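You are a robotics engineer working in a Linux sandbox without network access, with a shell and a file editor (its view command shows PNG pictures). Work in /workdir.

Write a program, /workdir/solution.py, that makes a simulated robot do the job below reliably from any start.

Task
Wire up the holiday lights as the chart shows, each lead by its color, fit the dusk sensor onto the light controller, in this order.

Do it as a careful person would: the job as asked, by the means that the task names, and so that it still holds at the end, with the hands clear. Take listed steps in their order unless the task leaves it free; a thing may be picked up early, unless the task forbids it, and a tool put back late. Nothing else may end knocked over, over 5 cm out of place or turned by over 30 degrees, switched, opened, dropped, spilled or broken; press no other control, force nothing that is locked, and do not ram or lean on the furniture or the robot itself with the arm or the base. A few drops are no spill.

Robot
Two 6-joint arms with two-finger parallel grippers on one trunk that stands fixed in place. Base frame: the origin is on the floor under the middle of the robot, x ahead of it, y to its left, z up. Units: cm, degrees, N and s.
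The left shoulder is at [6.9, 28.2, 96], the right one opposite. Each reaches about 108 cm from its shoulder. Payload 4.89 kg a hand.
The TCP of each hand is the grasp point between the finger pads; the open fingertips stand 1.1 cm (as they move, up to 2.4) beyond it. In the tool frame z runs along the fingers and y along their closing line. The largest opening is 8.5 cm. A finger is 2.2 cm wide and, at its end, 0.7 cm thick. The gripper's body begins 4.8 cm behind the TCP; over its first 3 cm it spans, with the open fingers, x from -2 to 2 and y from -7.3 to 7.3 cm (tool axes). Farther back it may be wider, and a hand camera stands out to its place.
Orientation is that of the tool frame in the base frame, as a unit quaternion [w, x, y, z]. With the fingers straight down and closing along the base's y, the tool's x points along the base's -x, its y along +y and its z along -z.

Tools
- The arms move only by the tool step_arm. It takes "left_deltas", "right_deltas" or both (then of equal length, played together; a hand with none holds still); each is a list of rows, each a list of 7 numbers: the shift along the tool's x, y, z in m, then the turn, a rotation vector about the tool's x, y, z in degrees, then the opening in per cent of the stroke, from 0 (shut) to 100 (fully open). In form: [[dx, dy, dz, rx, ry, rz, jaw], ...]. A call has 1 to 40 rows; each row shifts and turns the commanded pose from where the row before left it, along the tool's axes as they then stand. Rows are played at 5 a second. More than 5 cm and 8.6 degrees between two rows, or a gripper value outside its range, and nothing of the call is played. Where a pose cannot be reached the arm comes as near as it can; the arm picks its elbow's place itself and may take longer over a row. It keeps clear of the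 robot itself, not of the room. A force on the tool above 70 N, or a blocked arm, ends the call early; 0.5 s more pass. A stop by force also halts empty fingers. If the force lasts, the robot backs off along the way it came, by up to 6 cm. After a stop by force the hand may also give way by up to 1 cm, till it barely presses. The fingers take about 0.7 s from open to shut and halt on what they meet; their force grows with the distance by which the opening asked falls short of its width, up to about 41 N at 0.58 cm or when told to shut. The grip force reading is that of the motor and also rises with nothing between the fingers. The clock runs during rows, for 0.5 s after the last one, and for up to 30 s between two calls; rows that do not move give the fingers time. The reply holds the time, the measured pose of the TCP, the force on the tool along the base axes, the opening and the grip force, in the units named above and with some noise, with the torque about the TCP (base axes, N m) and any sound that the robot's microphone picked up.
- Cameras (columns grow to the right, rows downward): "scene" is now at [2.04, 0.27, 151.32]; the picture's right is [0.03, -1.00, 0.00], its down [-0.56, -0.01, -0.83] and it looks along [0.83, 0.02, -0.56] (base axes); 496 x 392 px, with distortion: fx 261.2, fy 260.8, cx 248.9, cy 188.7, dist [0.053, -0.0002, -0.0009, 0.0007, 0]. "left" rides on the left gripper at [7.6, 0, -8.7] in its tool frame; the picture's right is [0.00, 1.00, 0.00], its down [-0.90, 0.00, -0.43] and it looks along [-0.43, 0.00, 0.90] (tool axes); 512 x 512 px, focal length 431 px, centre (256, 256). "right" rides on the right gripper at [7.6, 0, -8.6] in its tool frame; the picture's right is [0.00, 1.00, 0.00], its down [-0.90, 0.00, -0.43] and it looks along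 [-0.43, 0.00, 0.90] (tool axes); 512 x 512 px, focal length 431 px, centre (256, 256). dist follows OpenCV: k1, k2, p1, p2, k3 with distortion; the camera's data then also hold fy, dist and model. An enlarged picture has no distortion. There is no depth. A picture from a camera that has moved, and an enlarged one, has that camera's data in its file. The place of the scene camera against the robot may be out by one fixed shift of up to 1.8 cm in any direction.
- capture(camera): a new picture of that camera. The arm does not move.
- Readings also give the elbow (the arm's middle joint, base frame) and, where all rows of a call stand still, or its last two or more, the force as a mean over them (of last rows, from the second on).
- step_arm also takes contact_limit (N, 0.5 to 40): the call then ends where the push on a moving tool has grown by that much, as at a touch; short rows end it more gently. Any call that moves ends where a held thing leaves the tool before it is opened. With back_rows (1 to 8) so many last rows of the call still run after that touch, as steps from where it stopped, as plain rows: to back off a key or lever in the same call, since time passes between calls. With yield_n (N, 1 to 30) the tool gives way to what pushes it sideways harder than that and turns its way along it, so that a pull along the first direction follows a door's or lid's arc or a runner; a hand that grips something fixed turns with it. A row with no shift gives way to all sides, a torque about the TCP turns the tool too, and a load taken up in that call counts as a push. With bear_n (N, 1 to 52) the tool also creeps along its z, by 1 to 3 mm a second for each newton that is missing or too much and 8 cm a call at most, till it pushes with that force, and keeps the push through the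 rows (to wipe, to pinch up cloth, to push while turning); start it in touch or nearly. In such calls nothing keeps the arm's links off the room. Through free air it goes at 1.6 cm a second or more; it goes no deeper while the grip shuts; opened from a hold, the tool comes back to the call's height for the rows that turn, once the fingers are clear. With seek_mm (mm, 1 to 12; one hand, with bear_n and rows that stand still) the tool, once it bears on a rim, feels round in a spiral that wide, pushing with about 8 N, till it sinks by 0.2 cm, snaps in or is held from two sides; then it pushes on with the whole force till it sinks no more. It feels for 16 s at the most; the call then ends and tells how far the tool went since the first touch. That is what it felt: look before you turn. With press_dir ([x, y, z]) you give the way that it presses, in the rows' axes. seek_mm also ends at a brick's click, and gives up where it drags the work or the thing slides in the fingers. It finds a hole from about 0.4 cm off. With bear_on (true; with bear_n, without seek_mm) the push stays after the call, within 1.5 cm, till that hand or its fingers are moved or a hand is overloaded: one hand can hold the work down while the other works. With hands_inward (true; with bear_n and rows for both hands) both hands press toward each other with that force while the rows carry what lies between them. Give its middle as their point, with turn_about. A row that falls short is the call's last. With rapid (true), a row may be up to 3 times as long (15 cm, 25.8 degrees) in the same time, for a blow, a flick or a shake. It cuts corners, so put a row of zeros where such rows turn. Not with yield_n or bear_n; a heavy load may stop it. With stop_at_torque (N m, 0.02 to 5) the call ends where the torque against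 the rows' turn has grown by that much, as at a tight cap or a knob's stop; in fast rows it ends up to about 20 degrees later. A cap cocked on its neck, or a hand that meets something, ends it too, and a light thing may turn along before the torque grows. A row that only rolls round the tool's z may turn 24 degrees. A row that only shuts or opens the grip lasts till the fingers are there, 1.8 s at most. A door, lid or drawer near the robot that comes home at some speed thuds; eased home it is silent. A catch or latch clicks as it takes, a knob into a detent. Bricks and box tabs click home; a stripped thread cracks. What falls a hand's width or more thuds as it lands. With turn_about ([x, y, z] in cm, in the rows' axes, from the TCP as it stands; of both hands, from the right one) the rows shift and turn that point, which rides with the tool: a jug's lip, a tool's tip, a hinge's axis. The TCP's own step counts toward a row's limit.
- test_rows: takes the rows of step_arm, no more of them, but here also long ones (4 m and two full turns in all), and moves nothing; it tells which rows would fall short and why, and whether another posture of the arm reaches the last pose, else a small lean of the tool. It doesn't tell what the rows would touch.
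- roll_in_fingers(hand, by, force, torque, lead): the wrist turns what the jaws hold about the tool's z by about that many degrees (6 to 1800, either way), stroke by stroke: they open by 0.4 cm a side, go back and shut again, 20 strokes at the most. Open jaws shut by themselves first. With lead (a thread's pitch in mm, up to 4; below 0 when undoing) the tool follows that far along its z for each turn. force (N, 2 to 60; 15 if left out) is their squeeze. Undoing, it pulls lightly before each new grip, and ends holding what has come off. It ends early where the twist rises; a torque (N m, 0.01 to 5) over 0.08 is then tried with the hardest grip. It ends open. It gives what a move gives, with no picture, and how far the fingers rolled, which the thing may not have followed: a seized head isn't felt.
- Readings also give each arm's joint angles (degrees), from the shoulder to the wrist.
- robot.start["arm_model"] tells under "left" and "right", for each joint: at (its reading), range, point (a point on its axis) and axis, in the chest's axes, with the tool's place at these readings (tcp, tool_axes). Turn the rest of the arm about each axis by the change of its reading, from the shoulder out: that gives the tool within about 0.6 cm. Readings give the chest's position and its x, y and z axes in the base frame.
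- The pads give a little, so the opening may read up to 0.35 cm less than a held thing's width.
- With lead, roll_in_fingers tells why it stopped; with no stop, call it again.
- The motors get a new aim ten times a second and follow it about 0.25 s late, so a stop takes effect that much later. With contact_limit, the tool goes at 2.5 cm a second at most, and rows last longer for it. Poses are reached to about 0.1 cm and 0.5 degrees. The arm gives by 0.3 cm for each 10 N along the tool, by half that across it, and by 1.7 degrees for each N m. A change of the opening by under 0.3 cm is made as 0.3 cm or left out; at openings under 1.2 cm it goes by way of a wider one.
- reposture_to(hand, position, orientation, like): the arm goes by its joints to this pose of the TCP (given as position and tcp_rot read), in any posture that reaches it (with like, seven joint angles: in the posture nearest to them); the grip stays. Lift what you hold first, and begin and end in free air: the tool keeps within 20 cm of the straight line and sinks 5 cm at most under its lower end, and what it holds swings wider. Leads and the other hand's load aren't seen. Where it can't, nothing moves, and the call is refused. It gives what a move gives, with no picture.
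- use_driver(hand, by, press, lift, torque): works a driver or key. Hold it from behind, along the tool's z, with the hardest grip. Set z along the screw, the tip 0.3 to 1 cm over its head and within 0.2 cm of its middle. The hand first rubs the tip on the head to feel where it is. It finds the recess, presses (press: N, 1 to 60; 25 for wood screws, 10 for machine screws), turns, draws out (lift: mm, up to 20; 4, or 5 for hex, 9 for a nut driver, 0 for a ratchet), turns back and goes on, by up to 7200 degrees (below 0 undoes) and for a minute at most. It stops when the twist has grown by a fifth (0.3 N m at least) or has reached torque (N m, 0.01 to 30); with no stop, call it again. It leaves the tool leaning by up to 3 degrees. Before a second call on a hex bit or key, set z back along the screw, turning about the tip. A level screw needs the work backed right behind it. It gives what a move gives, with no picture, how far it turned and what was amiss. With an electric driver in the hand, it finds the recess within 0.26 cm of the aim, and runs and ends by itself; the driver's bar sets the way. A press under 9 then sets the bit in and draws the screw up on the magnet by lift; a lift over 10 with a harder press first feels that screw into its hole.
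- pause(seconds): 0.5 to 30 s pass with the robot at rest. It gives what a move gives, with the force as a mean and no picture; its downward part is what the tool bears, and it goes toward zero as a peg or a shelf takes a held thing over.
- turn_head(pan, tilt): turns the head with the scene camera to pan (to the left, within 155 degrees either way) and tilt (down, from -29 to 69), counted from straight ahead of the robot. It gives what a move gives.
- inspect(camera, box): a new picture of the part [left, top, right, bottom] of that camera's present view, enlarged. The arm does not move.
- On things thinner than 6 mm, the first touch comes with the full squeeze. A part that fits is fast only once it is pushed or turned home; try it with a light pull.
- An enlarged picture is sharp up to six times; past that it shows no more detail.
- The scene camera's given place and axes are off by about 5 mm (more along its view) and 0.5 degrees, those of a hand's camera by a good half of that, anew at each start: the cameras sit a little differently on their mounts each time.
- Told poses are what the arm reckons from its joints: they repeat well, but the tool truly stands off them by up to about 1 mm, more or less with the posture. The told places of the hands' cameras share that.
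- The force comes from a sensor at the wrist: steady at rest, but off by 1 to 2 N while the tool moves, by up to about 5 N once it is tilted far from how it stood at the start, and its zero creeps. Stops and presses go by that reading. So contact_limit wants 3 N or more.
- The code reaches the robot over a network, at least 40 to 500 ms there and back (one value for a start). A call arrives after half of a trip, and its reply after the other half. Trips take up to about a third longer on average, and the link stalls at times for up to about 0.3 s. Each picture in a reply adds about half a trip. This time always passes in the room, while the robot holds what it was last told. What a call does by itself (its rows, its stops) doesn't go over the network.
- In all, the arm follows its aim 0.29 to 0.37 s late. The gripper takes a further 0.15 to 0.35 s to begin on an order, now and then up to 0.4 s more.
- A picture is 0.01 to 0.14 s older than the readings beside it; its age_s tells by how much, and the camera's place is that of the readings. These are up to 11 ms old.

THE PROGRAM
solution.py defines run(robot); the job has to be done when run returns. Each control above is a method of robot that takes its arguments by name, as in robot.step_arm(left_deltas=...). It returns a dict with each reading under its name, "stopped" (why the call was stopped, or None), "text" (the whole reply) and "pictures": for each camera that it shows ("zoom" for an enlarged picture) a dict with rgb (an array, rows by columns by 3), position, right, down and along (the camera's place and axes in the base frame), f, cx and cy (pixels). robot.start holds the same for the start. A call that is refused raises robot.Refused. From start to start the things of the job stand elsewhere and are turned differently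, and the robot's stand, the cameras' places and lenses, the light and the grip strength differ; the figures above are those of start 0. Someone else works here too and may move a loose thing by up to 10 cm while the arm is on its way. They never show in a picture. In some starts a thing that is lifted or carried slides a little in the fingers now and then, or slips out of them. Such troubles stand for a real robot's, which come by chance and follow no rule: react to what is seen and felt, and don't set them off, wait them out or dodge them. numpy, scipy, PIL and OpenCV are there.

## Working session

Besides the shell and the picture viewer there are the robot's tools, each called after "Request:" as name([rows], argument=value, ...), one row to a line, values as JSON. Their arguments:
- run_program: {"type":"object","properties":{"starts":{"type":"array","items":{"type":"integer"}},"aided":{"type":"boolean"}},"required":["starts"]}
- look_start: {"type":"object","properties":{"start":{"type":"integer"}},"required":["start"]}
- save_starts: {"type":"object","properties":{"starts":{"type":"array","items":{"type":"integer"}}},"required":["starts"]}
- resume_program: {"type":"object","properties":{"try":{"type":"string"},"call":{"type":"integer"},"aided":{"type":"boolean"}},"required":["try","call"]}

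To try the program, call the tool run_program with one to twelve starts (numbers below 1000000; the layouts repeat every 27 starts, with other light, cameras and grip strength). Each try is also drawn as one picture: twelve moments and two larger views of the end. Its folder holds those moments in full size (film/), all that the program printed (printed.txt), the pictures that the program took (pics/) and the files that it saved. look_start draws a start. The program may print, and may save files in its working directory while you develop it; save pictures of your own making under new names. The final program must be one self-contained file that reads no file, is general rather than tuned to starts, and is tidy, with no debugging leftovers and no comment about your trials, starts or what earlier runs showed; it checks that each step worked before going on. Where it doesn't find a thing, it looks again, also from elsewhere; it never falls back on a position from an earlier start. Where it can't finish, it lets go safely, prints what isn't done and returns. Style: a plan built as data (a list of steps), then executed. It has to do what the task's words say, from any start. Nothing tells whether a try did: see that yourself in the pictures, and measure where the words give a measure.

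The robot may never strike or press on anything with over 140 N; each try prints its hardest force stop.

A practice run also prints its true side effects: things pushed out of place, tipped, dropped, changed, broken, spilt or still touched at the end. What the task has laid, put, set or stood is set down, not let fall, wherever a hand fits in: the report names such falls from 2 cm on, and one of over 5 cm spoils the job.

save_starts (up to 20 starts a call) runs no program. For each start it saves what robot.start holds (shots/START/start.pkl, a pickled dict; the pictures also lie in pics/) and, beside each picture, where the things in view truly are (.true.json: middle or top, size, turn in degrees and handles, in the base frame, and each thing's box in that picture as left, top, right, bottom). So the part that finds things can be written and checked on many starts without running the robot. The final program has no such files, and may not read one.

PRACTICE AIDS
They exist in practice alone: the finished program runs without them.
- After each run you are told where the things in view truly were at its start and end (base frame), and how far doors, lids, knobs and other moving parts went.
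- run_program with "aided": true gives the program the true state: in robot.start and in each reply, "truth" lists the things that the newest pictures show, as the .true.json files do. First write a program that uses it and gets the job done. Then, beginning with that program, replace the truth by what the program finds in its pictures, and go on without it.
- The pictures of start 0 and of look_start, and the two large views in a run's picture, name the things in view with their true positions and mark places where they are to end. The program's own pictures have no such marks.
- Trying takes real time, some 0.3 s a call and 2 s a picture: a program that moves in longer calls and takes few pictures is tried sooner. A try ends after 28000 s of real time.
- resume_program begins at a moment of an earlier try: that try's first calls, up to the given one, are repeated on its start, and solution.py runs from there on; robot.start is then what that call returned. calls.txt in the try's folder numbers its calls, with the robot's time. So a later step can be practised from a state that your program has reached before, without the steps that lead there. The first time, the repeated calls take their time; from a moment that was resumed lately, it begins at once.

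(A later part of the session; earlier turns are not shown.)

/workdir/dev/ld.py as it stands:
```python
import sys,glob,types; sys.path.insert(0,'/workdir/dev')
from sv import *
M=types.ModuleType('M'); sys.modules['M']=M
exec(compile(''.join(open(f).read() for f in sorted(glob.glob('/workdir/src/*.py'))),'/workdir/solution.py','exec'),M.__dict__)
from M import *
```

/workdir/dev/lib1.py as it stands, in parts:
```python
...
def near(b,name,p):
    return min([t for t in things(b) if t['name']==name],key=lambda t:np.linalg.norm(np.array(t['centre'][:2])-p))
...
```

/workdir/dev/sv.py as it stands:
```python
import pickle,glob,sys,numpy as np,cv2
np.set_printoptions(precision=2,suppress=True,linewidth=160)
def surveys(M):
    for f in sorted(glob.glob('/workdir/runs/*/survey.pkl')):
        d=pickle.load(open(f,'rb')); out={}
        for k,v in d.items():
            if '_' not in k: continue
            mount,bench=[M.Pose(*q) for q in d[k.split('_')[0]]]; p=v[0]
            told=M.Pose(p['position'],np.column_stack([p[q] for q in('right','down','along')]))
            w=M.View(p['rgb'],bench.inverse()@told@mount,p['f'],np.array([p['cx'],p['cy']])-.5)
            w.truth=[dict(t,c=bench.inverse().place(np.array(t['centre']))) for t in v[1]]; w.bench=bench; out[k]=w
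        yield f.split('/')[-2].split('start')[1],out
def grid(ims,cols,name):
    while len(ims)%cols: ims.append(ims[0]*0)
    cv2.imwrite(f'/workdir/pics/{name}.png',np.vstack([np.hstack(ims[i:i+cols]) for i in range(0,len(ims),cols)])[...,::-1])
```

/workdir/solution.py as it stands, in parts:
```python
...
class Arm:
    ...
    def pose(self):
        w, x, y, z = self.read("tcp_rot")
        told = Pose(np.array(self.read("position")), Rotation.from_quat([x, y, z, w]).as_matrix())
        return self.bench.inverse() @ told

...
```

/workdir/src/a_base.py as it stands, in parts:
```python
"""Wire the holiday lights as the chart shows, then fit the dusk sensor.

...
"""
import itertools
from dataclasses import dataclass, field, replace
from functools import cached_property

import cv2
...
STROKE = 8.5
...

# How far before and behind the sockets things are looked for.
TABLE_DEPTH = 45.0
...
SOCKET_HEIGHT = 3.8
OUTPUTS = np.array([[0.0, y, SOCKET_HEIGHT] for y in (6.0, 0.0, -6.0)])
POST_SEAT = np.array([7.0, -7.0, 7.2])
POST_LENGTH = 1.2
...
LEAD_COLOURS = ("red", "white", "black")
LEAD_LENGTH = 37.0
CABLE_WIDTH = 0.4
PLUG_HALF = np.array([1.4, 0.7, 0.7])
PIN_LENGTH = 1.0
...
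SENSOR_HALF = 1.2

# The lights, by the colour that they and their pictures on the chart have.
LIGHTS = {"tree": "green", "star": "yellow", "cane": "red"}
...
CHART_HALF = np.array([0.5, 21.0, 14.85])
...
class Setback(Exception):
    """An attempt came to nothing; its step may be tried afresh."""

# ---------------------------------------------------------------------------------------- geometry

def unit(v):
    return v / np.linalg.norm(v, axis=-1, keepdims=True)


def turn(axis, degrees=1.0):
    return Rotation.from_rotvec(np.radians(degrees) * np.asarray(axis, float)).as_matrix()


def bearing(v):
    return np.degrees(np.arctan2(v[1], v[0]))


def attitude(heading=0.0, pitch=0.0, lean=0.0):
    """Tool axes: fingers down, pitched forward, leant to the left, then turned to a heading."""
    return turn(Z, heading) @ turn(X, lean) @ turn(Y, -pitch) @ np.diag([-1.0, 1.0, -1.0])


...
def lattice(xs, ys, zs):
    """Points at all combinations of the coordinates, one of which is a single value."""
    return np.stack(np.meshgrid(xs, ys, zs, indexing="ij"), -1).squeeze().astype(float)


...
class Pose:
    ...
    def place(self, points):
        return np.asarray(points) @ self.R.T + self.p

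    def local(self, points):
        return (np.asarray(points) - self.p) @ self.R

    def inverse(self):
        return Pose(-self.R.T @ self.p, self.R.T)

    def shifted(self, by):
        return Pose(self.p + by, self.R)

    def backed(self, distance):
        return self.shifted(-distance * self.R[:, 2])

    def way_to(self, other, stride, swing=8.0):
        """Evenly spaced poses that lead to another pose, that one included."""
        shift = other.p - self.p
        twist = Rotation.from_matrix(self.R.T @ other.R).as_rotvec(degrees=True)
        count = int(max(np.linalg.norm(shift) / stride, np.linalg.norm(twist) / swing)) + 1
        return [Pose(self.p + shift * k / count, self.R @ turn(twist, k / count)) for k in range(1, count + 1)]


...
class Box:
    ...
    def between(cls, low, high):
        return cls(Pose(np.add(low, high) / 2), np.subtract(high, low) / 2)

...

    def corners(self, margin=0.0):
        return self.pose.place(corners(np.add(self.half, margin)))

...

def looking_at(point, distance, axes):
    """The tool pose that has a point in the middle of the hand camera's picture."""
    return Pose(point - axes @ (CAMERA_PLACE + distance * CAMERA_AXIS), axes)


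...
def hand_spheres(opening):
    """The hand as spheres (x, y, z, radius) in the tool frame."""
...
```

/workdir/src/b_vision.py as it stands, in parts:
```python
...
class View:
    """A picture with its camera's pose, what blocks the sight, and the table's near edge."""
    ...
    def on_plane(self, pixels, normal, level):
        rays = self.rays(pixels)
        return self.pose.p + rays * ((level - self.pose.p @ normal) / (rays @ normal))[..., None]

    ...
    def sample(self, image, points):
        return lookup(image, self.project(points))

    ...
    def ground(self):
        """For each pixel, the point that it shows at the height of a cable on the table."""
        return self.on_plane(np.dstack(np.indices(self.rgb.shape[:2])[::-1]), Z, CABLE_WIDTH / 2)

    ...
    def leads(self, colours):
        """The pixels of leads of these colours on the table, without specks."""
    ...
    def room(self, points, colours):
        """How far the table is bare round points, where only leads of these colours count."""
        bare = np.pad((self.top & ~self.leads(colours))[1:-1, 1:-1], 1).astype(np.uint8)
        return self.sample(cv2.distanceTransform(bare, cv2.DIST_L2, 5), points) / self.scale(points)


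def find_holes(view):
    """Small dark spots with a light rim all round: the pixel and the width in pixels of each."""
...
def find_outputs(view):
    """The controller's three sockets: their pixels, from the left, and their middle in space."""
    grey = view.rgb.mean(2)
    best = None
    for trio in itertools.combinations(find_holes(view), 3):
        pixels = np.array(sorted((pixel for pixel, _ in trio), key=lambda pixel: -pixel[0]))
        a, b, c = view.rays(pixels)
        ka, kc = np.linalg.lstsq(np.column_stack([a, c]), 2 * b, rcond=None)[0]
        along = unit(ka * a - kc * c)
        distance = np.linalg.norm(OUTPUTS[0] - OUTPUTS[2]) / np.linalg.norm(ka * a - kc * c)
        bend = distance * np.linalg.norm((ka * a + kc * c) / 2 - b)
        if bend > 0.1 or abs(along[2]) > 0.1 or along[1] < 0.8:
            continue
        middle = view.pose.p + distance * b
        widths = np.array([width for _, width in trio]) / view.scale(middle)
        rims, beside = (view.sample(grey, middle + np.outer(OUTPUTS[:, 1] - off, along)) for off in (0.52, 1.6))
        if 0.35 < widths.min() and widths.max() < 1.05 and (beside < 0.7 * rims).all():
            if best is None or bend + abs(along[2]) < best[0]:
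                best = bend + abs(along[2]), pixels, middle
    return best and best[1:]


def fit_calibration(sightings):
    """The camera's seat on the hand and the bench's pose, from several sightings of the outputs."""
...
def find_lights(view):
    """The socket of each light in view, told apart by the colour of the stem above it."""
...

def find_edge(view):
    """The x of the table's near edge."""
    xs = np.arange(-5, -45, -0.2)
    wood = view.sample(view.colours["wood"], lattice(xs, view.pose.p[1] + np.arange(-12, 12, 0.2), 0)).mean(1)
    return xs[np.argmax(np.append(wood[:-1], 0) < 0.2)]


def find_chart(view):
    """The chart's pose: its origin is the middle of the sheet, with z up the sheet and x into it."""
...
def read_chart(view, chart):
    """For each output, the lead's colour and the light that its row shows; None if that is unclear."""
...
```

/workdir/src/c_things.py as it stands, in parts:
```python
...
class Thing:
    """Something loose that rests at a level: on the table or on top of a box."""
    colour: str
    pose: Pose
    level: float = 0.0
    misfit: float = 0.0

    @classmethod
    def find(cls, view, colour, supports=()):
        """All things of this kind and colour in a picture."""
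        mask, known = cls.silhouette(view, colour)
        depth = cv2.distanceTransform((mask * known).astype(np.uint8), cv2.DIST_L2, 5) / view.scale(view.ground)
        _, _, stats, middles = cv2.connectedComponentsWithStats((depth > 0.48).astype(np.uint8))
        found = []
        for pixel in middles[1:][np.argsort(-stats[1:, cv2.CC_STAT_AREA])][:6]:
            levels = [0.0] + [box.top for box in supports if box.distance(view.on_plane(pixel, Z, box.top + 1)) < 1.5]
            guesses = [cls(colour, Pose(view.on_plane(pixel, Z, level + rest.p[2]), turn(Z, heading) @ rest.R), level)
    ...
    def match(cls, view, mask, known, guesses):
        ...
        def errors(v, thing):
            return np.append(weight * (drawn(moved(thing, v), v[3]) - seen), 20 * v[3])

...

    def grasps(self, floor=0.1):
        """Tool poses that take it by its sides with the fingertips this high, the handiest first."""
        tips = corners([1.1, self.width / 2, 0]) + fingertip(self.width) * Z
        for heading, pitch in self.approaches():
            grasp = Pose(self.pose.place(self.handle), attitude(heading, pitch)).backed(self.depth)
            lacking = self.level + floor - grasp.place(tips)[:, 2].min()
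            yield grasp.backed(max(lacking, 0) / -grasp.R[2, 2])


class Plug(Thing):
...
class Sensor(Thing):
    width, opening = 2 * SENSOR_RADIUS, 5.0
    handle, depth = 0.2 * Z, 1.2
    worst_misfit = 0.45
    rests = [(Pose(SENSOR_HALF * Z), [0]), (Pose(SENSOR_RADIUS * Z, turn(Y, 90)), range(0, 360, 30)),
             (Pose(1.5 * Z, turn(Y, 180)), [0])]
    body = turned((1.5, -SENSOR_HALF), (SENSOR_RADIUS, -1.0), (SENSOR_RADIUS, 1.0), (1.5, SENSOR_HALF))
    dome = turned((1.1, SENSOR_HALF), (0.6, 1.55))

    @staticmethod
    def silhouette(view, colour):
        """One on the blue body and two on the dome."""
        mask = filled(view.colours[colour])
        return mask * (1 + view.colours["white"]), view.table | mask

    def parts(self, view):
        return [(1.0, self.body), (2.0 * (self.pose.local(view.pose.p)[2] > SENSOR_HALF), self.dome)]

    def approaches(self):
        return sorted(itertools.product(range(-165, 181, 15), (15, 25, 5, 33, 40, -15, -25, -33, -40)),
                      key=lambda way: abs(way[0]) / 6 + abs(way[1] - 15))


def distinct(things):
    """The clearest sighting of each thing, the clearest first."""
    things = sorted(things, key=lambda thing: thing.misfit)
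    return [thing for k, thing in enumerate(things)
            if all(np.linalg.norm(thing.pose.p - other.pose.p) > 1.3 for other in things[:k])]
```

```bash
cd /workdir && cat > src/d_arm.py <<'E'
# -------------------------------------------------------------------------------------------- arms

class Link:
    """The robot, with its newest readings and what it has heard."""

    def __init__(self, robot):
        self.robot = robot
        self.readings = robot.start
        self.heard = ""

    def call(self, tool, **arguments):
        try:
            reply = getattr(self.robot, tool)(**arguments)
        except self.robot.Refused as refusal:
            raise Setback(f"{tool} was refused: {refusal}") from refusal
        self.readings = {**self.readings, **reply}
        self.heard += str(reply.get("heard") or "")
        return reply


class Arm:
    """One arm, with the bench's pose and its camera's seat as that arm has measured them."""

    def __init__(self, link, name):
        self.link = link
        self.name = name
        self.side = 1 if name == "left" else -1
        self.bench = Pose()
        self.mount = Pose()
        self.opening = STROKE
        self.strain = np.zeros(3)  # how far the commanded pose has been driven past the measured one
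        self.tare = np.zeros(3)
        self.load = None  # the thing in the fingers, with its pose in the tool frame

    def read(self, what):
        return self.link.readings[f"{self.name}_{what}"]

    @property
    def pose(self):
        w, x, y, z = self.read("tcp_rot")
        return self.bench.inverse() @ Pose(self.read("position"), Rotation.from_quat([x, y, z, w]).as_matrix())

    @property
    def width(self):
        return self.read("grip_width")

    @property
    def force(self):
        return np.array(self.read("ft_force")) @ self.bench.R

    @property
    def rest(self):
        return self.bench.inverse() @ Pose([50, 50 * self.side, 106], attitude(0, 10))

    def posture(self, pose):
        """For a tool pose: the reach to spare, the last joint's angle, and the wrist as spheres."""
        shoulder = self.bench.local(SHOULDER * (1, self.side, 1))
        last = pose.backed(HAND_LENGTH).p
        span = max(np.linalg.norm((last - shoulder)[:2]), ARM_OFFSET)
        ahead, across, _ = turn(Z, bearing(last - shoulder) + self.side * np.degrees(np.arcsin(ARM_OFFSET / span))).T
        axis = unit(np.cross(pose.R[:, 2], across))
        middle = last - WRIST_LENGTH * axis
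        spare = ARM_LENGTH - np.hypot((middle - shoulder) @ ahead, (middle - shoulder)[2])
        centres = [(last + middle) / 2, middle - 2 * axis] + [middle + k * self.side * across for k in (0, 5, 10, 14)]
        return spare, bearing(-axis @ pose.R), np.column_stack([centres, np.full(len(centres), 4.3)])

    def way(self, start, end, stride):
        """Poses from one pose to another, turning the way round that the last joint can go."""
        roll = self.posture(end)[1] - self.posture(start)[1]
        if abs(roll) < 100:
            return start.way_to(end, stride)
        stops = [start] + [Pose(start.p + k * (end.p - start.p), turn(Z, k * roll) @ start.R) for k in (1 / 3, 2 / 3)]
        return [pose for here, there in zip(stops, stops[1:] + [end]) for pose in here.way_to(there, stride)]

    def row(self, shift=(0, 0, 0), twist=(0, 0, 0)):
        return [float(v) for v in (*np.divide(shift, 100), *twist, 100 * self.opening / STROKE)]

    def play(self, rows, guard=None):
        """Play rows; True if they all ran."""
        options = {"contact_limit": guard} if guard else {}
        for first in range(0, len(rows), 40):
            reply = self.link.call("step_arm", **{f"{self.name}_deltas": rows[first:first + 40]}, **options)
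            if reply["stopped"]:
                self.strain = np.zeros(3)
                self.link.call("pause", seconds=1.0)
            if self.load and self.width < 0.6 * self.load.width:
                lost, self.load = self.load, None
                raise Setback(f"the {lost} slipped out of the fingers")
            if reply["stopped"]:
                return False
        return True

    def go(self, *poses, stride=4.0, guard=None):
        """Move through poses, stopping at a push of the guard's size; True if it got there."""
        path = [self.pose.shifted(self.strain)]
        for pose in poses:
            path += self.way(path[-1], pose, stride)
        self.strain = np.zeros(3)
        moves = [here.inverse() @ there for here, there in itertools.pairwise(path)]
        return self.play([self.row(move.p, move.twist()) for move in moves] + [self.row()], guard)

    def grip(self, opening):
        self.opening = opening
        self.play([self.row()] * 4)

    def bear(self, direction, force, travel):
        """Creep till the tool pushes one way with a force (below zero: pulls); False if it meets nothing."""
        start = self.pose.p
        for _ in range(30):
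            here = self.pose
            missing = force + (self.force - self.tare) @ direction
            if abs(missing) < 0.7 + 0.1 * abs(force):
                return True
            if np.linalg.norm(here.p - start) > travel:
                break
            step = np.clip(missing / STIFFNESS, -0.4, 0.4) * direction
            if self.play([self.row(step @ here.R), self.row()]):
                self.strain += (step - self.pose.p + here.p) @ direction * direction
        return False


E
cat > src/e_cell.py <<'E'
# ---------------------------------------------------------------------------------------- workcell

class Workcell:
    """Both arms and what stands on the bench: moving, looking, taking and putting."""

    def __init__(self, robot):
        self.link = Link(robot)
        self.arms = [Arm(self.link, "left"), Arm(self.link, "right")]  # the one last at work comes first
        self.sockets = {f"output {k}": place for k, place in enumerate(OUTPUTS, 1)}
        self.wired = {}
        self.chart = None
        self.edge = -TABLE_DEPTH
        self.housings = []
        self.fittings = []

    @property
    def solids(self):
        plugs = [Box(Pose(self.sockets[socket] - 2.2 * X), np.array([2.2, 0.7, 0.7])) for socket in self.wired]
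        return self.housings + self.fittings + plugs + ([Box(self.chart, CHART_HALF)] if self.chart else [])

    # Moving

    def clearance(self, arm, poses, opening, load=None):
        """The least gap between the arm and the solids at these tool poses; -inf if it can't take them up."""
        hand = hand_spheres(opening)
        if load:
            hand = np.vstack([hand, [*load.pose.p, 0.65 * load.width]])
        spheres = []
        for pose in poses:
            spare, roll, wrist = arm.posture(pose)
            if spare < 0 or abs(roll) > ROLL_LIMIT:
                return -np.inf
            spheres += [wrist, np.column_stack([pose.place(hand[:, :3]), hand[:, 3]])]
        spheres = np.vstack(spheres)
        return min((box.distance(spheres[:, :3]) - spheres[:, 3]).min() for box in self.solids + [UNDER_TABLE])

    def route(self, arm, goal, opening):
        """The shortest of a few ways to a goal that keeps well clear, or else the clearest."""
        def exits(pose):
            def raised(start, height):
                return start.shifted(max(height - start.p[2], 0) * Z)

            def in_front(start):
                return start.shifted(min(LANE - start.p[0], 0) * X)

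            back = pose.backed(10)
            ways = [[pose], [pose, raised(pose, 18)], [pose, back], [pose, back, raised(back, 34)]]
            return ways + [way + [in_front(way[-1])] for way in ways] + [[pose, pose.backed(25)]]

        def length(way):
            return np.linalg.norm(np.diff([pose.p for pose in way], axis=0), axis=1).sum() + 0.1 * len(way)

        def gap(way):
            steps = [pose for here, there in itertools.pairwise(way) for pose in arm.way(here, there, 2.0)]
            return self.clearance(arm, steps[1:] or steps, opening, arm.load)

        wanted = min(2.0, *(max(self.clearance(arm, [pose], opening, arm.load), 0) for pose in (arm.pose, goal))) - 0.2
        best = (-np.inf, None)
        for way in sorted((out + back[::-1] for out in exits(arm.pose) for back in exits(goal)), key=length):
            best = max(best, (gap(way), way), key=lambda pair: pair[0])
            if best[0] >= wanted:
                break
        if best[0] < min(wanted, 0.2):
            raise Setback("there is no clear way for the arm")
        return best[1][1:]

    def travel(self, arm, goal, opening=None):
        """Bring an arm to a pose, with the other out of its way; gently, if it carries something."""
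        self.arms.sort(key=lambda other: other is not arm)
        self.retire(self.arms[1])
        self.move(arm, goal, opening)

    def move(self, arm, goal, opening=None):
        if opening is not None and opening < arm.opening:
            arm.grip(opening)
        way = self.route(arm, goal, arm.width)
        if not (arm.go(*way, stride=2.0, guard=CARRY_GUARD) if arm.load else arm.go(*way)):
            raise Setback(f"the {arm.name} arm was stopped on its way")
        if opening is not None and opening > arm.opening:
            arm.grip(opening)

    def retire(self, arm):
        if np.linalg.norm(arm.pose.p - arm.rest.p) > 2:
            self.move(arm, arm.rest)

    # Looking

    def look(self, arm):
        picture = self.link.call("capture", camera=arm.name)["pictures"][arm.name]
        told = Pose(picture["position"], np.column_stack([picture[axis] for axis in ("right", "down", "along")]))
        tool = arm.pose
        fingers = [tool.place(sphere[:3] + corners(sphere[3] + 0.1)) for sphere in hand_spheres(arm.width)
                   if sphere[2] > -6 and sphere[3] <= 1]
        return View(picture["rgb"], arm.bench.inverse() @ told @ arm.mount, picture["f"],
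                    np.array([picture["cx"], picture["cy"]]) - 0.5, fingers,
                    [box.corners(0.25) for box in self.solids], self.edge)

    def looks(self, aims):
        """Views, one by one, for those aims (point, distance, heading, pitch) that an arm can take up."""
        for point, distance, heading, pitch in aims:
            poses = [looking_at(point, distance, attitude(heading, pitch + more)) for more in (0, 8, 16)]
            for pose, arm in itertools.product(poses, self.arms):
                if arm.posture(pose)[0] > 2 and self.clearance(arm, [pose], STROKE) > 2:
                    self.travel(arm, pose, STROKE)
                    yield self.look(arm)
                    break

    def find(self, kind, colour, views):
        supports = self.housings + [POST_SHOULDER] if kind is Sensor else []
        return distinct(thing for view in views for thing in kind.find(view, colour, supports))

    def search(self, kind, colour, near, count=1):
        """Look over the table, outward from a place, till so many things are seen clearly: those and the views."""
        rows = (-6, 14) if kind is Sensor else (-6,)
        places = [np.array([x, y, 0]) for x in rows for y in near[1] + np.arange(-112, 113, 28) if abs(y) < 66]
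        places.sort(key=lambda place: np.linalg.norm(place - near))
        aims = [(place, 44, 0, 8) for place in places] + [(place + (4, 14, 0), 36, 0, -8) for place in places]
        things, views = [], []
        for view in self.looks(aims):
            views.append(view)
            things = distinct(things + self.find(kind, colour, [view]))[:count]
            if sum(thing.misfit < CLEAR_MISFIT for thing in things) == count or things and len(views) >= len(places):
                break
        return things, views

    def bare_spots(self, views, colours, ideal, room):
        """Places on the table with so much room from leads of these colours, roomy ones near an ideal first."""
        spots = lattice(np.arange(self.edge + 5, 14, 1.5), np.arange(-78, 79, 2.0), 0).reshape(-1, 3)
        rooms = np.max([view.room(spots, colours) for view in views], 0)
        order = np.argsort(np.linalg.norm(spots - ideal, axis=1) - 5 * np.minimum(rooms, room + 2))
        return spots[order][rooms[order] > room]

    # Taking and putting

    def can_grasp(self, arm, grasp, thing, margin=0.35):
        return self.clearance(arm, [grasp.backed(back) for back in np.linspace(0, HOVER, 4)], thing.opening) > margin

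    def choose(self, thing, goals, acceptable=lambda goal: True):
        """An arm and a grasp that take a thing and can hold it at one of the goals, with that goal."""
        verdicts = {}
        for grasp, arm in itertools.product(thing.grasps(), self.arms):
            if arm.posture(grasp)[0] < 0.3 or not self.can_grasp(arm, grasp, thing):
                continue
            hold = thing.pose.inverse() @ grasp
            for k, goal in enumerate(goals):
                tool = goal @ hold
                if tool.R[2, 2] < -0.64 and arm.posture(tool)[0] > 2 and self.can_grasp(arm, tool, thing):
                    if k not in verdicts:
                        verdicts[k] = acceptable(goal)
                    if verdicts[k]:
                        return arm, grasp, goal
        return None

    def take(self, thing, goals, acceptable=lambda goal: True):
        """Go over a thing, look again from close by and pick it up: gives the arm and the goal it suits."""
        for _ in range(4):
            choice = self.choose(thing, goals, acceptable)
            if not choice:
                raise Awkward(f"no grasp suits the {thing}")
            arm, grasp, goal = choice
            self.travel(arm, grasp.backed(HOVER), thing.opening)
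            before = thing.pose
            thing = min(self.find(type(thing), thing.colour, [self.look(arm)]), default=None,
                        key=lambda seen: np.linalg.norm(seen.pose.p - before.p))
            if not thing:
                raise Awkward("the thing to be taken is not seen from close by")
            change = before.inverse() @ thing.pose
            grasp = thing.pose @ before.inverse() @ grasp
            if np.linalg.norm(change.p) < 1.2 and np.linalg.norm(change.twist()) < 20:
                if self.can_grasp(arm, grasp, thing, 0.2):
                    self.pinch(arm, grasp, thing)
                    return arm, goal
        raise Awkward(f"the {thing} is seen elsewhere each time")

    def pinch(self, arm, grasp, thing):
        """Lower the fingers round a thing, shut them and lift; a second time higher, to clear a cable."""
        for rise in (0.0, CABLE_WIDTH):
            arrived = rise or arm.go(grasp.backed(2.2), guard=TOUCH)
            if arrived and not arm.go(grasp.backed(rise), stride=0.2, guard=TOUCH):
                arm.go(arm.pose.backed(0.1))
            if grasp.local(arm.pose.p)[2] < -0.7:
                break
            arm.grip(0)
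            if abs(arm.width - thing.width) < 0.2:
                held = arm.pose.inverse() @ thing.pose
                arm.load = replace(thing, pose=Pose(held.p * (1, 0, 1), grasp.R.T @ thing.pose.R), level=0.0)
                if not arm.go(arm.pose.backed(LIFT / -grasp.R[2, 2]), guard=CARRY_GUARD):
                    raise Setback(f"the {thing} is held back")
                return
            arm.grip(thing.opening)
        raise Awkward(f"the fingers did not get hold of the {thing}")

    def lay_down(self, arm, goal):
        """Carry the load to a resting pose on the table, set it down and let go."""
        tool = goal @ arm.load.pose.inverse()
        self.carry(arm, tool.shifted(LIFT * Z))
        if arm.go(tool.shifted(1.2 * Z), guard=TOUCH):
            arm.go(tool, stride=0.2, guard=TOUCH)
        self.release(arm)

    def carry(self, arm, tool):
        """Bring the load to a tool pose; a lead goes by the lane, where its cable stays clear of the sockets."""
        if arm.load.colour in LEAD_COLOURS and abs(tool.p[1] - arm.pose.p[1]) > 3:
            for pose in (arm.pose, tool):
                if pose.p[0] > LANE + 1:
                    self.move(arm, Pose([LANE, pose.p[1], max(pose.p[2], arm.pose.p[2])], pose.R))
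        self.move(arm, tool)

    def release(self, arm):
        opening, arm.load = arm.load.opening, None
        arm.grip(opening)
        arm.go(arm.pose.backed(HOVER), stride=1.0)

    def push_home(self, arm, seat, inward, depth):
        """Push the load into its seat, feeling for the way in if need be, try it with a light pull and let go."""
        tool = seat @ arm.load.pose.inverse()
        across = tool.R[:, 1]
        along = np.cross(inward, across)
        for a, b in FEELING:
            before = tool.shifted(a * along + b * across - (depth + 0.6) * inward)
            arm.go(before.shifted(-0.4 * inward), stride=0.4, guard=CARRY_GUARD)
            arm.tare = arm.force
            arm.go(before, stride=0.2, guard=TOUCH)
            self.link.heard = ""
            for push in PUSHES:
                arm.bear(inward, push, depth + 2.5)
                arm.bear(inward, 0, 1.0)
                if not arm.bear(inward, -TEST_PULL, 0.3):
                    break
                if "snap" in self.link.heard or "click" in self.link.heard or push == PUSHES[-1]:
                    arm.bear(inward, push / 2, 1.0)
                    arm.bear(inward, 0, 1.0)
                    self.release(arm)
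                    return
            arm.go(before, stride=0.4)
        raise Setback(f"the {arm.load} did not go home")

    def let_go(self):
        """Leave the hands empty and raised; what one holds is set down in front of the boxes."""
        arm = self.arms[0]
        with suppress(Setback):
            if arm.load:
                with suppress(Setback):
                    self.move(arm, arm.pose.shifted(min(LANE / 2 - 1 - arm.pose.p[0], 0) * X))
            if arm.load:
                height = arm.pose.place(arm.load.pose.p)[2]
                arm.go(arm.pose.shifted(-height * Z), stride=0.25, guard=TOUCH)
                self.release(arm)
        if arm.opening < Plug.opening:
            arm.grip(Plug.opening)
        if arm.pose.p[2] < HOVER:
            arm.go(arm.pose.backed(HOVER), stride=1.0)


E
cat > src/f_job.py <<'E'
# --------------------------------------------------------------------------------------------- job

class Job(Workcell):
    """The steps of the job. Each looks afresh, so that it can be tried again after a setback."""

    def __init__(self, robot):
        super().__init__(robot)
        self.rows = []
        self.whereabouts = {}

    def calibrate(self, name):
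        """Find the controller with a hand's camera, and measure both from several sides."""
        arm = next(arm for arm in self.arms if arm.name == name)
        for y in (5, -15, 25):
            if "controller" not in self.whereabouts:
                self.travel(arm, Pose([62, arm.side * y, 97], attitude(0, 30)))
                if found := find_outputs(self.look(arm)):
                    self.whereabouts["controller"] = found[1]
        if "controller" not in self.whereabouts:
            raise Setback("the controller is not seen")
        sightings = []
        for distance, heading, pitch, lean in CALIBRATION_VIEWS:
            middle = sightings[-1][2] if sightings else self.whereabouts.pop("controller")
            pose = looking_at(middle, distance, attitude(arm.side * heading, pitch, arm.side * lean))
            self.travel(arm, pose)
            view = self.look(arm)
            if found := find_outputs(view):
                sightings.append((view, *found))
            elif not sightings:
                break
        if len(sightings) < len(CALIBRATION_VIEWS) - 1:
            raise Setback("the controller's sockets are not seen from enough sides")
        arm.mount, arm.bench = fit_calibration(sightings)
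        self.whereabouts["controller"] = arm.bench.place(OUTPUTS[1])

    def survey(self):
        """Find the lights and the table's edge, and note roughly where the leads lie."""
        self.housings, self.fittings = [CONTROLLER], list(CONTROLLER_FITTINGS)
        aims = [([-6, y, 0], 44, 0, 12) for y in (28, 0, -28)] + [([0, y, 4], 34, 0, 25) for y in range(-50, 51, 20)]
        views, lights = [], {}
        for view in self.looks(aims):
            views.append(view)
            lights = find_lights(view) | lights
            if len(views) >= 3 and len(lights) == len(LIGHTS):
                break
        else:
            raise Setback("not all lights are seen")
        self.sockets |= lights
        self.edge = np.median([find_edge(view) for view in views[:3]]) + 0.4
        for socket in lights.values():
            self.housings.append(LIGHT_BASE.shifted(socket[1] * Y))
            self.fittings += [box.shifted(socket[1] * Y) for box in LIGHT_FITTINGS]
        views = [replace(view, solids=[box.corners(0.4) for box in self.solids], edge=self.edge) for view in views]
        for colour in LEAD_COLOURS:
            points = lead_points(views, [colour])
            self.whereabouts[colour] = np.median(points, 0) if len(points) else np.zeros(3)

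    def measure_socket(self, light):
        """Place a light's socket exactly, from straight ahead."""
        for view in self.looks((self.sockets[light], distance, 0, pitch) for distance, pitch in ((22, 25), (28, 35))):
            if light in (found := find_lights(view)):
                self.sockets[light] = np.array([0, found[light][1], SOCKET_HEIGHT])
                return
        raise Setback(f"the {light}'s socket is not seen")

    def study_chart(self):
        """Find where the chart stands and read its rows."""
        self.chart = None
        aims = [([29, y, 19], 52, heading, 35) for y in (0, -10, 10) for heading in (0, -15, 15)]
        for view in self.looks(aims):
            view = replace(view, solids=[box.corners(0.3) for box in self.housings])
            if (chart := find_chart(view)) and (rows := read_chart(view, chart)):
                self.chart, self.rows = chart, rows
                return
        raise Setback("the chart can't be read")

    def clear_the_lane(self):
        """If the sensor lies where cables will be drawn, put it aside."""
        views = list(self.looks(([-4, y, 0], 44, 0, 8) for y in (-36, -8)))
        for sensor in self.find(Sensor, "blue", views)[:1]:
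            self.whereabouts["blue"] = sensor.pose.p
            if sensor.pose.p[0] < 0 or gap_between([sensor.pose.p], lead_points(views, LEAD_COLOURS)) < 5:
                aside = np.array([8, min(socket[1] for socket in self.sockets.values()) - 18, 0])
                spots = self.bare_spots(views, LEAD_COLOURS, aside, 4.0)[:5]
                self.lay_down(*self.take(sensor, [pose for spot in spots for pose in sensor.restings(spot)[:12]]))
                self.whereabouts["blue"] = aside

    def loose_plugs(self, colour):
        """The loose plugs of a lead that a hand can get at, and the views that were taken to find them."""
        count = 2 - list(self.wired.values()).count(colour)
        plugs, views = self.search(Plug, colour, self.whereabouts[colour], count)
        if plugs:
            self.whereabouts[colour] = np.mean([plug.pose.p for plug in plugs], 0)
        return [plug for plug in plugs if self.choose(plug, [plug.pose])], views

    def draw_out(self, colour):
        """Draw a lead sideways by its outer plug till it lies free of the others, so that it can't hook them."""
        for pulls in range(3):
            plugs, views = self.loose_plugs(colour)
            rest = [other for other in LEAD_COLOURS if other != colour]
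            own, others = lead_points(views, [colour]), np.vstack([lead_points(views, rest), OUTPUTS[1:2]])
            if pulls == 2 or not plugs or len(plugs) == 2 and gap_between(own, others) > 2.5:
                return
            side = np.sign(np.mean(own[:, 1]) - np.mean(others[:, 1]))
            ideal = np.array([LANE - 2, side * (np.max(side * others[:, 1]) + 7 + LEAD_LENGTH), 0])
            plug = max(plugs, key=lambda plug: side * plug.pose.p[1])
            spots = self.bare_spots(views + list(self.looks([(np.clip(ideal, -60, 60), 44, 0, 8)])), rest, ideal, 3.0)
            arm, goal = self.take(plug, [pose for spot in spots[:10] for pose in plug.restings(spot, 75 * side)[:7]])
            self.lay_down(arm, goal)
            self.whereabouts[colour] = goal.p - side * LEAD_LENGTH / 2 * Y

    def relay(self, thing, seats, ideal, tethers=()):
        """Move a thing that no one grasp can bring to its seat to a place on the table from where one can."""
        colours = [colour for colour in LEAD_COLOURS if colour != thing.colour]
        views = list(self.looks([(ideal, 46, 0, 8)]))
        spots = [spot for spot in self.bare_spots(views, colours, ideal, thing.opening / 2 + 1.2)
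                 if all(8 < np.linalg.norm(spot - tether) < LEAD_LENGTH - 9 for tether in tethers)]
        heading = 60 * np.sign(ideal[1] - thing.pose.p[1])
        goals = [pose for spot in spots[:60] for pose in thing.restings(spot, heading)]
        arm, goal = self.take(thing, goals, lambda pose: self.choose(replace(thing, pose=pose, level=0.0), seats))
        self.whereabouts[thing.colour] = goal.p
        self.lay_down(arm, goal)

    def connect(self, colour, socket):
        """Push the nearest loose plug of a lead into a socket."""
        seat = Pose(self.sockets[socket] - PLUG_HALF[0] * X)
        for _ in range(3):
            plugs, _ = self.loose_plugs(colour)
            if not plugs:
                raise Awkward(f"no {colour} plug lies within reach")
            plug = min(plugs, key=lambda plug: np.linalg.norm(plug.pose.p - seat.p))
            if self.choose(plug, [seat]):
                arm, _ = self.take(plug, [seat])
                self.carry(arm, seat.shifted(-(PIN_LENGTH + 2) * X) @ arm.load.pose.inverse())
                self.push_home(arm, seat, X, PIN_LENGTH)
                self.wired[socket] = colour
                return
            between_arms = self.arms[0].bench.local(np.zeros(3))[1]
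            ideal = np.array([LANE - 4, np.clip(seat.p[1], between_arms - 10, between_arms + 10), 0])
            self.relay(plug, [seat], ideal, [self.sockets[other] for other in self.wired if self.wired[other] == colour])
        raise Setback(f"no arm brings the {colour} plug to {socket}")

    def check_wiring(self):
        """Look at every socket, and connect again what has come out."""
        for socket, colour in sorted(self.wired.items(), key=lambda item: -self.sockets[item[0]][1]):
            for view in self.looks([(self.sockets[socket] - 2 * X, 28, 0, 5)]):
                if not is_plugged(view, self.sockets[socket], colour):
                    del self.wired[socket]
                    self.whereabouts[colour] = self.sockets[socket]

    def fit_sensor(self):
        """Press the sensor onto its post, and look that it sits there."""
        seats = [Pose(POST_SEAT + SENSOR_HALF * Z, turn(Z, spin)) for spin in sorted(range(-165, 181, 15), key=abs)]
        for _ in range(5):
            sensors, _ = self.search(Sensor, "blue", self.whereabouts.get("blue", POST_SEAT - 20 * Y))
            if not sensors:
                raise Setback("the sensor is not seen")
            sensor = sensors[0]
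            self.whereabouts["blue"] = sensor.pose.p
            if np.linalg.norm((sensor.pose.p - POST_SEAT)[:2]) < 1.5:
                return
            if self.choose(sensor, seats):
                arm, seat = self.take(sensor, seats)
                self.whereabouts["blue"] = POST_SEAT
                self.carry(arm, seat.shifted((POST_LENGTH + 2) * Z) @ arm.load.pose.inverse())
                self.push_home(arm, seat, -Z, POST_LENGTH)
            else:
                self.relay(sensor, seats, np.array([LANE, -36, 0]))
        raise Setback("the sensor is not on its post")


# -------------------------------------------------------------------------------------------- plan

@dataclass
class Step:
    title: str
    action: Callable
    arguments: tuple = ()
    tries: int = 3


PREPARATION = [
    *(Step(f"calibrate the {name} hand", Job.calibrate, (name,)) for name in ("left", "right")),
    Step("survey the bench", Job.survey),
    *(Step(f"measure the {light}'s socket", Job.measure_socket, (light,)) for light in ("star", "cane", "tree")),
    Step("read the chart", Job.study_chart),
    Step("put the sensor out of the way", Job.clear_the_lane, tries=5),
]


def plan_from_chart(job):
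    """The leads one by one, those that cross the fewest others first, and then the sensor."""
    runs = {colour: (f"output {k}", light) for k, (colour, light) in enumerate(job.rows, 1)}
    spans = {colour: sorted(job.sockets[socket][1] for socket in run) for colour, run in runs.items()}

    def awkwardness(colour):
        low, high = spans[colour]
        return sum(a < high and low < b for a, b in spans.values()), high - low

    plan = []
    for colour in sorted(runs, key=awkwardness):
        plan.append(Step(f"draw the {colour} lead free", Job.draw_out, (colour,), 6))
        plan += [Step(f"plug the {colour} lead into {socket}", Job.connect, (colour, socket), 8) for socket in runs[colour]]
    return plan + [Step("check the wiring", Job.check_wiring), Step("fit the dusk sensor", Job.fit_sensor, tries=8)]


def execute(job, plan):
    """Carry out steps in their order; gives those that are left undone."""
    for done, step in enumerate(plan):
        for _ in range(step.tries):
            try:
                step.action(job, *step.arguments)
                break
            except Setback as setback:
                print(f"{step.title}: {setback}")
                with suppress(Setback):
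                    job.let_go()
        else:
            return plan[done:]
    return []


def run(robot):
    job = Job(robot)
    undone = execute(job, PREPARATION) or execute(job, plan_from_chart(job))
    for arm in job.arms:
        with suppress(Setback):
            job.retire(arm)
    print("Not done: " + "; ".join(step.title for step in undone) if undone else "Done.")
E
python - <<'E'
s=open('/workdir/src/a_base.py').read()
s=s.replace("import itertools\n","import itertools\nfrom collections.abc import Callable\nfrom contextlib import suppress\n")
s=s.replace('''# How far before''','''# The arm: where the left one's first two axes meet, and its lengths from there to the TCP.
SHOULDER = np.array([6.0, 42.0, 96.0])
ARM_LENGTH, ARM_OFFSET, WRIST_LENGTH, HAND_LENGTH = 81.0, 13.3, 10.0, 24.2
ROLL_LIMIT = 170.0
STIFFNESS = 40.0

# Ways of working: heights, the x of the lane for carrying leads, forces, and offsets at which to feel for a seat.
HOVER, LIFT, LANE = 7.0, 4.4, -11.0
TOUCH, CARRY_GUARD, TEST_PULL, PUSHES = 4.0, 7.0, 2.5, (22.0, 46.0)
FEELING = [(0, 0), (-0.35, 0), (0.35, 0), (0, 0.35), (0, -0.35), (-0.7, 0), (0.7, 0)]
CLEAR_MISFIT = 0.16

# How far before''')
s=s.replace('''

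# ---------------------------------------------------------------------------------------- geometry''','''

class Awkward(Setback):
    """A thing can't be taken as it lies."""


# ---------------------------------------------------------------------------------------- geometry''')
s=s.replace('''    def shifted(self, by):
        return Pose(self.p + by, self.R)
''','''    def twist(self):
        return Rotation.from_matrix(self.R).as_rotvec(degrees=True)

    def shifted(self, by):
        return Pose(self.p + by, self.R)
''')
s=s.replace("twist = Rotation.from_matrix(self.R.T @ other.R).as_rotvec(degrees=True)","twist = (self.inverse() @ other).twist()")
s=s.replace('''    def corners(self, margin''','''    def shifted(self, by):
        return Box(self.pose.shifted(by), self.half)

    def corners(self, margin''')
s=s.replace('''def looking_at(''','''UNDER_TABLE = Box.between((-200, -200, -9), (200, 200, -0.45))
CONTROLLER = Box.between((0, -10, 0), (10, 10, 6))
POST_SHOULDER = Box.between(POST_SEAT - (1.1, 1.1, 1.2), POST_SEAT + (1.1, 1.1, 0))
CONTROLLER_FITTINGS = (Box.between((3.8, -12.4, 0), (6.2, 12.4, 0.5)), Box(Pose(POST_SEAT), np.array([0.8, 0.8, POST_LENGTH])))
LIGHT_BASE = Box.between((0, -4, 0), (9, 4, 7))
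LIGHT_FITTINGS = (Box.between((3.3, -6.4, 0), (5.7, 6.4, 0.5)), Box.between((6.3, -7, 10), (7.7, 7, 28)),
                  Box.between((6.3, -3, 7), (7.7, 3, 10)))


def looking_at(''')
open('/workdir/src/a_base.py','w').write(s+"\n")
s=open('/workdir/src/b_vision.py').read()
s=s.replace('''def find_edge(''','''def is_plugged(view, socket, colour):
    """Whether a plug of a colour shows before a socket, and the socket's hole doesn't."""
    rear = lattice(np.arange(-3.4, -2.4, 0.1), socket[1] + np.arange(-0.2, 0.21, 0.1), socket[2])
    holes = [np.linalg.norm(view.on_plane(pixel, X, 0) - socket) for pixel, _ in find_holes(view)]
    return view.sample(view.colours[colour], rear).mean() > 0.6 and min(holes, default=1) > 0.4


def lead_points(views, colours):
    """Points of the table on which leads of these colours lie."""
    points = np.vstack([view.ground[view.leads(colours)] for view in views])
    return points[points[:, 0] < 8]


def gap_between(points, others):
    return cKDTree(others).query(points)[0].min(initial=np.inf)


def find_edge(''')
open('/workdir/src/b_vision.py','w').write(s)
s=open('/workdir/src/c_things.py').read()
s=s.replace('''    @classmethod
    def find(''','''    def __str__(self):
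        return f"{self.colour} {type(self).__name__.lower()}"

    @classmethod
    def find(''')
s=s.replace("- seen), 20 * v[3])","- seen), [v[2], 20 * v[3]])")
s=s.replace('''    def grasps(self, floor=0.1):
        """Tool poses that take it by its sides with the fingertips this high, the handiest first."""''','''    def restings(self, spot, heading=0.0):
        """Poses in which it can be laid on a spot of the table, those nearest to a heading first."""
        return [Pose(spot + rest.p, turn(Z, heading + spin) @ rest.R)
                for rest, _ in self.rests[:2] for spin in sorted(range(-150, 181, 30), key=abs)]

    def grasps(self):
        """Tool poses that take it by its sides, the handiest first."""''').replace("self.level + floor -","self.level + 0.1 -")
s=s.replace("handle, depth = 0.2 * Z, 1.2","handle, depth = 0.2 * Z, 1.4")
s=s.replace('''        return sorted(itertools.product(range(-165, 181, 15), (15, 25, 5, 33, 40, -15, -25, -33, -40)),
                      key=lambda way: abs(way[0]) / 6 + abs(way[1] - 15))''','''        axis = self.pose.R[:, 2]
        headings = range(-165, 181, 15) if abs(axis[2]) > 0.5 else (bearing(axis), bearing(-axis))
        return sorted(itertools.product(headings, (15, 25, 5, 33, 39, 45, -15, -25, -33, -39, -45)),
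                      key=lambda way: abs(way[0]) / 6 + abs(way[1] - 15))''')
open('/workdir/src/c_things.py','w').write(s)
E
cat > dev/hook.py <<'E'


# ---- dev hooks
import pickle as _pk, time as _tm
np.set_printoptions(precision=2, suppress=True, linewidth=200)
_LOG = open('log.txt', 'w'); _J = []; _N = [0]
def _log(*a):
    print(f"[{_J[0].link.readings['time_s']:.0f}]" if _J else '', *a, file=_LOG, flush=True)
def _ps(p): return f"{p.p} hd{bearing(-p.R[:,0]):.0f} tilt{np.degrees(np.arccos(np.clip(-p.R[2,2],-1,1))):.0f}"
def _ts(t): return f"{t} {t.pose.p} hd{bearing(t.pose.R[:,0]):.0f} up{t.pose.R[2,2]:.0f} mis{t.misfit:.2f}"
def _wrap(cls, name, before=None, after=None):
    f = getattr(cls, name)
    def g(self, *a, **k):
        if before: before(self, *a, **k)
        r = f(self, *a, **k)
        if after: after(self, r, *a, **k)
        return r
    setattr(cls, name, g)
_wrap(Job, '__init__', after=lambda s, r, *a: _J.append(s))
def _after_call(s, r, tool, **k):
    if tool == 'step_arm':
        arm = next(a for a in _J[0].arms if a.name + '_deltas' in k)
        _log('    .', arm.name[0], len(k[arm.name + '_deltas']), _ps(arm.pose), 'F', arm.force.round(1), 'w', arm.width, r.get('heard') or '', ('STOP ' + r['stopped'][:170]) if r['stopped'] else '')
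    elif r.get('heard'): _log('    . heard', r['heard'])
_wrap(Link, 'call', after=_after_call)
def _truth(arm):
    return [dict(t, c=arm.bench.local(np.array(t['centre']))) for t in (arm.link.readings.get('truth') or []) if 'centre' in t]
def _after_look(s, v, arm):
    _N[0] += 1; _log('  look', _N[0], arm.name)
    _pk.dump(dict(rgb=v.rgb, p=v.pose.p, R=v.pose.R, f=v.f, centre=v.centre, fingers=v.fingers, solids=v.solids, edge=v.edge, truth=_truth(arm), tool=(arm.pose.p, arm.pose.R), width=arm.width, load=arm.load and (arm.load.colour, arm.load.pose.p, arm.load.pose.R)), open(f'v{_N[0]:03d}.pkl', 'wb'))
_wrap(Workcell, 'look', after=_after_look)
def _after_find(s, r, kind, colour, views):
    for t in r:
        T = [q for q in _truth(s.arms[0]) if ('plug' in q['name'] or 'sensor' in q['name']) and np.linalg.norm(q['c'] - t.pose.p) < 2]
        _log('   found', _ts(t), *[f"| true {q['c']} hd{(q['yaw']+270)%360-180:.0f} tilt{q['tilt']}" for q in T[:1]])
_wrap(Workcell, 'find', after=_after_find)
_wrap(Workcell, 'take', before=lambda s, t, *a: _log(' take', _ts(t)), after=lambda s, r, *a: _log(' took', r[0].name, 'hold', r[0].load.pose.p, 'goal', r[1].p, round(bearing(r[1].R[:, 0]))))
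def _before_push(s, arm, seat, *a):
    _log(' push', seat.p)
    if 'truth' in s.link.readings:
        s.look(arm); e = arm.pose.place(arm.load.pose.p)
        _log('   INHAND', *[f"{q['name']} err {q['c']-e} tilt{q['tilt']} yaw{q['yaw']}" for q in _truth(arm) if np.linalg.norm(q['c'] - e) < 2.5])
_wrap(Workcell, 'push_home', before=_before_push)
_wrap(Workcell, 'let_go', before=lambda s: _log(' let_go'))
_wrap(Setback, '__init__', before=lambda s, *a: _log('SETBACK', *a))
_ip = is_plugged
def is_plugged(v, s, c):
    r = _ip(v, s, c); _log('   plugged', s, c, r)
    if not r: print('NOT PLUGGED', s, c)
    return r
_ex = execute
def execute(job, plan):
    def wrapped(step):
        def f(*a):
            _log('STEP', step.title, f'cpu{_tm.process_time():.0f}'); return step.action(*a)
        return replace(step, action=f)
    return _ex(job, [wrapped(s) for s in plan])
E
cat > mk.sh <<'E'
#!/bin/bash
cd /workdir; cat src/*.py > solution.py; [ "$1" = final ] || cat dev/hook.py >> solution.py; python -m py_compile solution.py && wc -l solution.py
E
chmod +x mk.sh
sed -i 's/^CLEAR_MISFIT = 0.16/CLEAR_MISFIT = 0.16\nCALIBRATION_VIEWS = [(34, 0, 30, 0), (22, 12, 15, 0), (20, -15, 45, 0), (22, -40, 22, 0), (26, -5, 25, -25)]/' src/a_base.py; ./mk.sh; python -c "
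import sys; sys.path.insert(0,'dev'); import ld"
```

```text
1280 solution.py
```

```bash
cd /workdir && cat > /tmp/t3.py <<'E'
import sys,json,glob; sys.path.insert(0,'/workdir/dev')
from ld import *
for name,y0 in (('left',-20),('right',10)):
    a=Arm(None,name)
    print([round(a.posture(looking_at(np.array([88,y0,76.8]),d,attitude(a.side*h,p,a.side*l)))[0],1).item() for d,h,p,l in CALIBRATION_VIEWS],[round(a.posture(Pose([62,a.side*y,97],attitude(0,30)))[0]) for y in (5,-15,25)])
out=[]
for s in range(27):
    T=json.load(open(glob.glob(f'shots/{s}/pics/*scene*.true.json')[0])); T=T if isinstance(T,list) else T['things']
    c=[t['centre'] for t in T if t['name']=='light controller']; out.append((s,*(np.round(c[0][:2]).astype(int).tolist() if c else [])))
print(out)
E
python /tmp/t3.py
```

```text
[8.6, -5.2, 8.6, 2.9, 11.7] [31, 17, 41]
[15.8, 1.2, 15.1, 8.5, 17.3] [31, 17, 41]
[(0, 93, 5), (1, 88, 0), (2, 88, 0), (3, 88, 0), (4, 88, -10), (5, 88, 0), (6, 93, 5), (7, 88, 0), (8, 93, 5), (9, 88, 5), (10, 88, 5), (11, 88, 0), (12, 93, 5), (13, 88, 0), (14, 88, -10), (15, 88, -5), (16, 88, 0), (17, 93, 5), (18, 88, -20), (19, 88, 0), (20, 93, 5), (21, 88, 10), (22, 88, 10), (23, 88, 0), (24, 93, 5), (25, 88, 0), (26, 88, 10)]
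```

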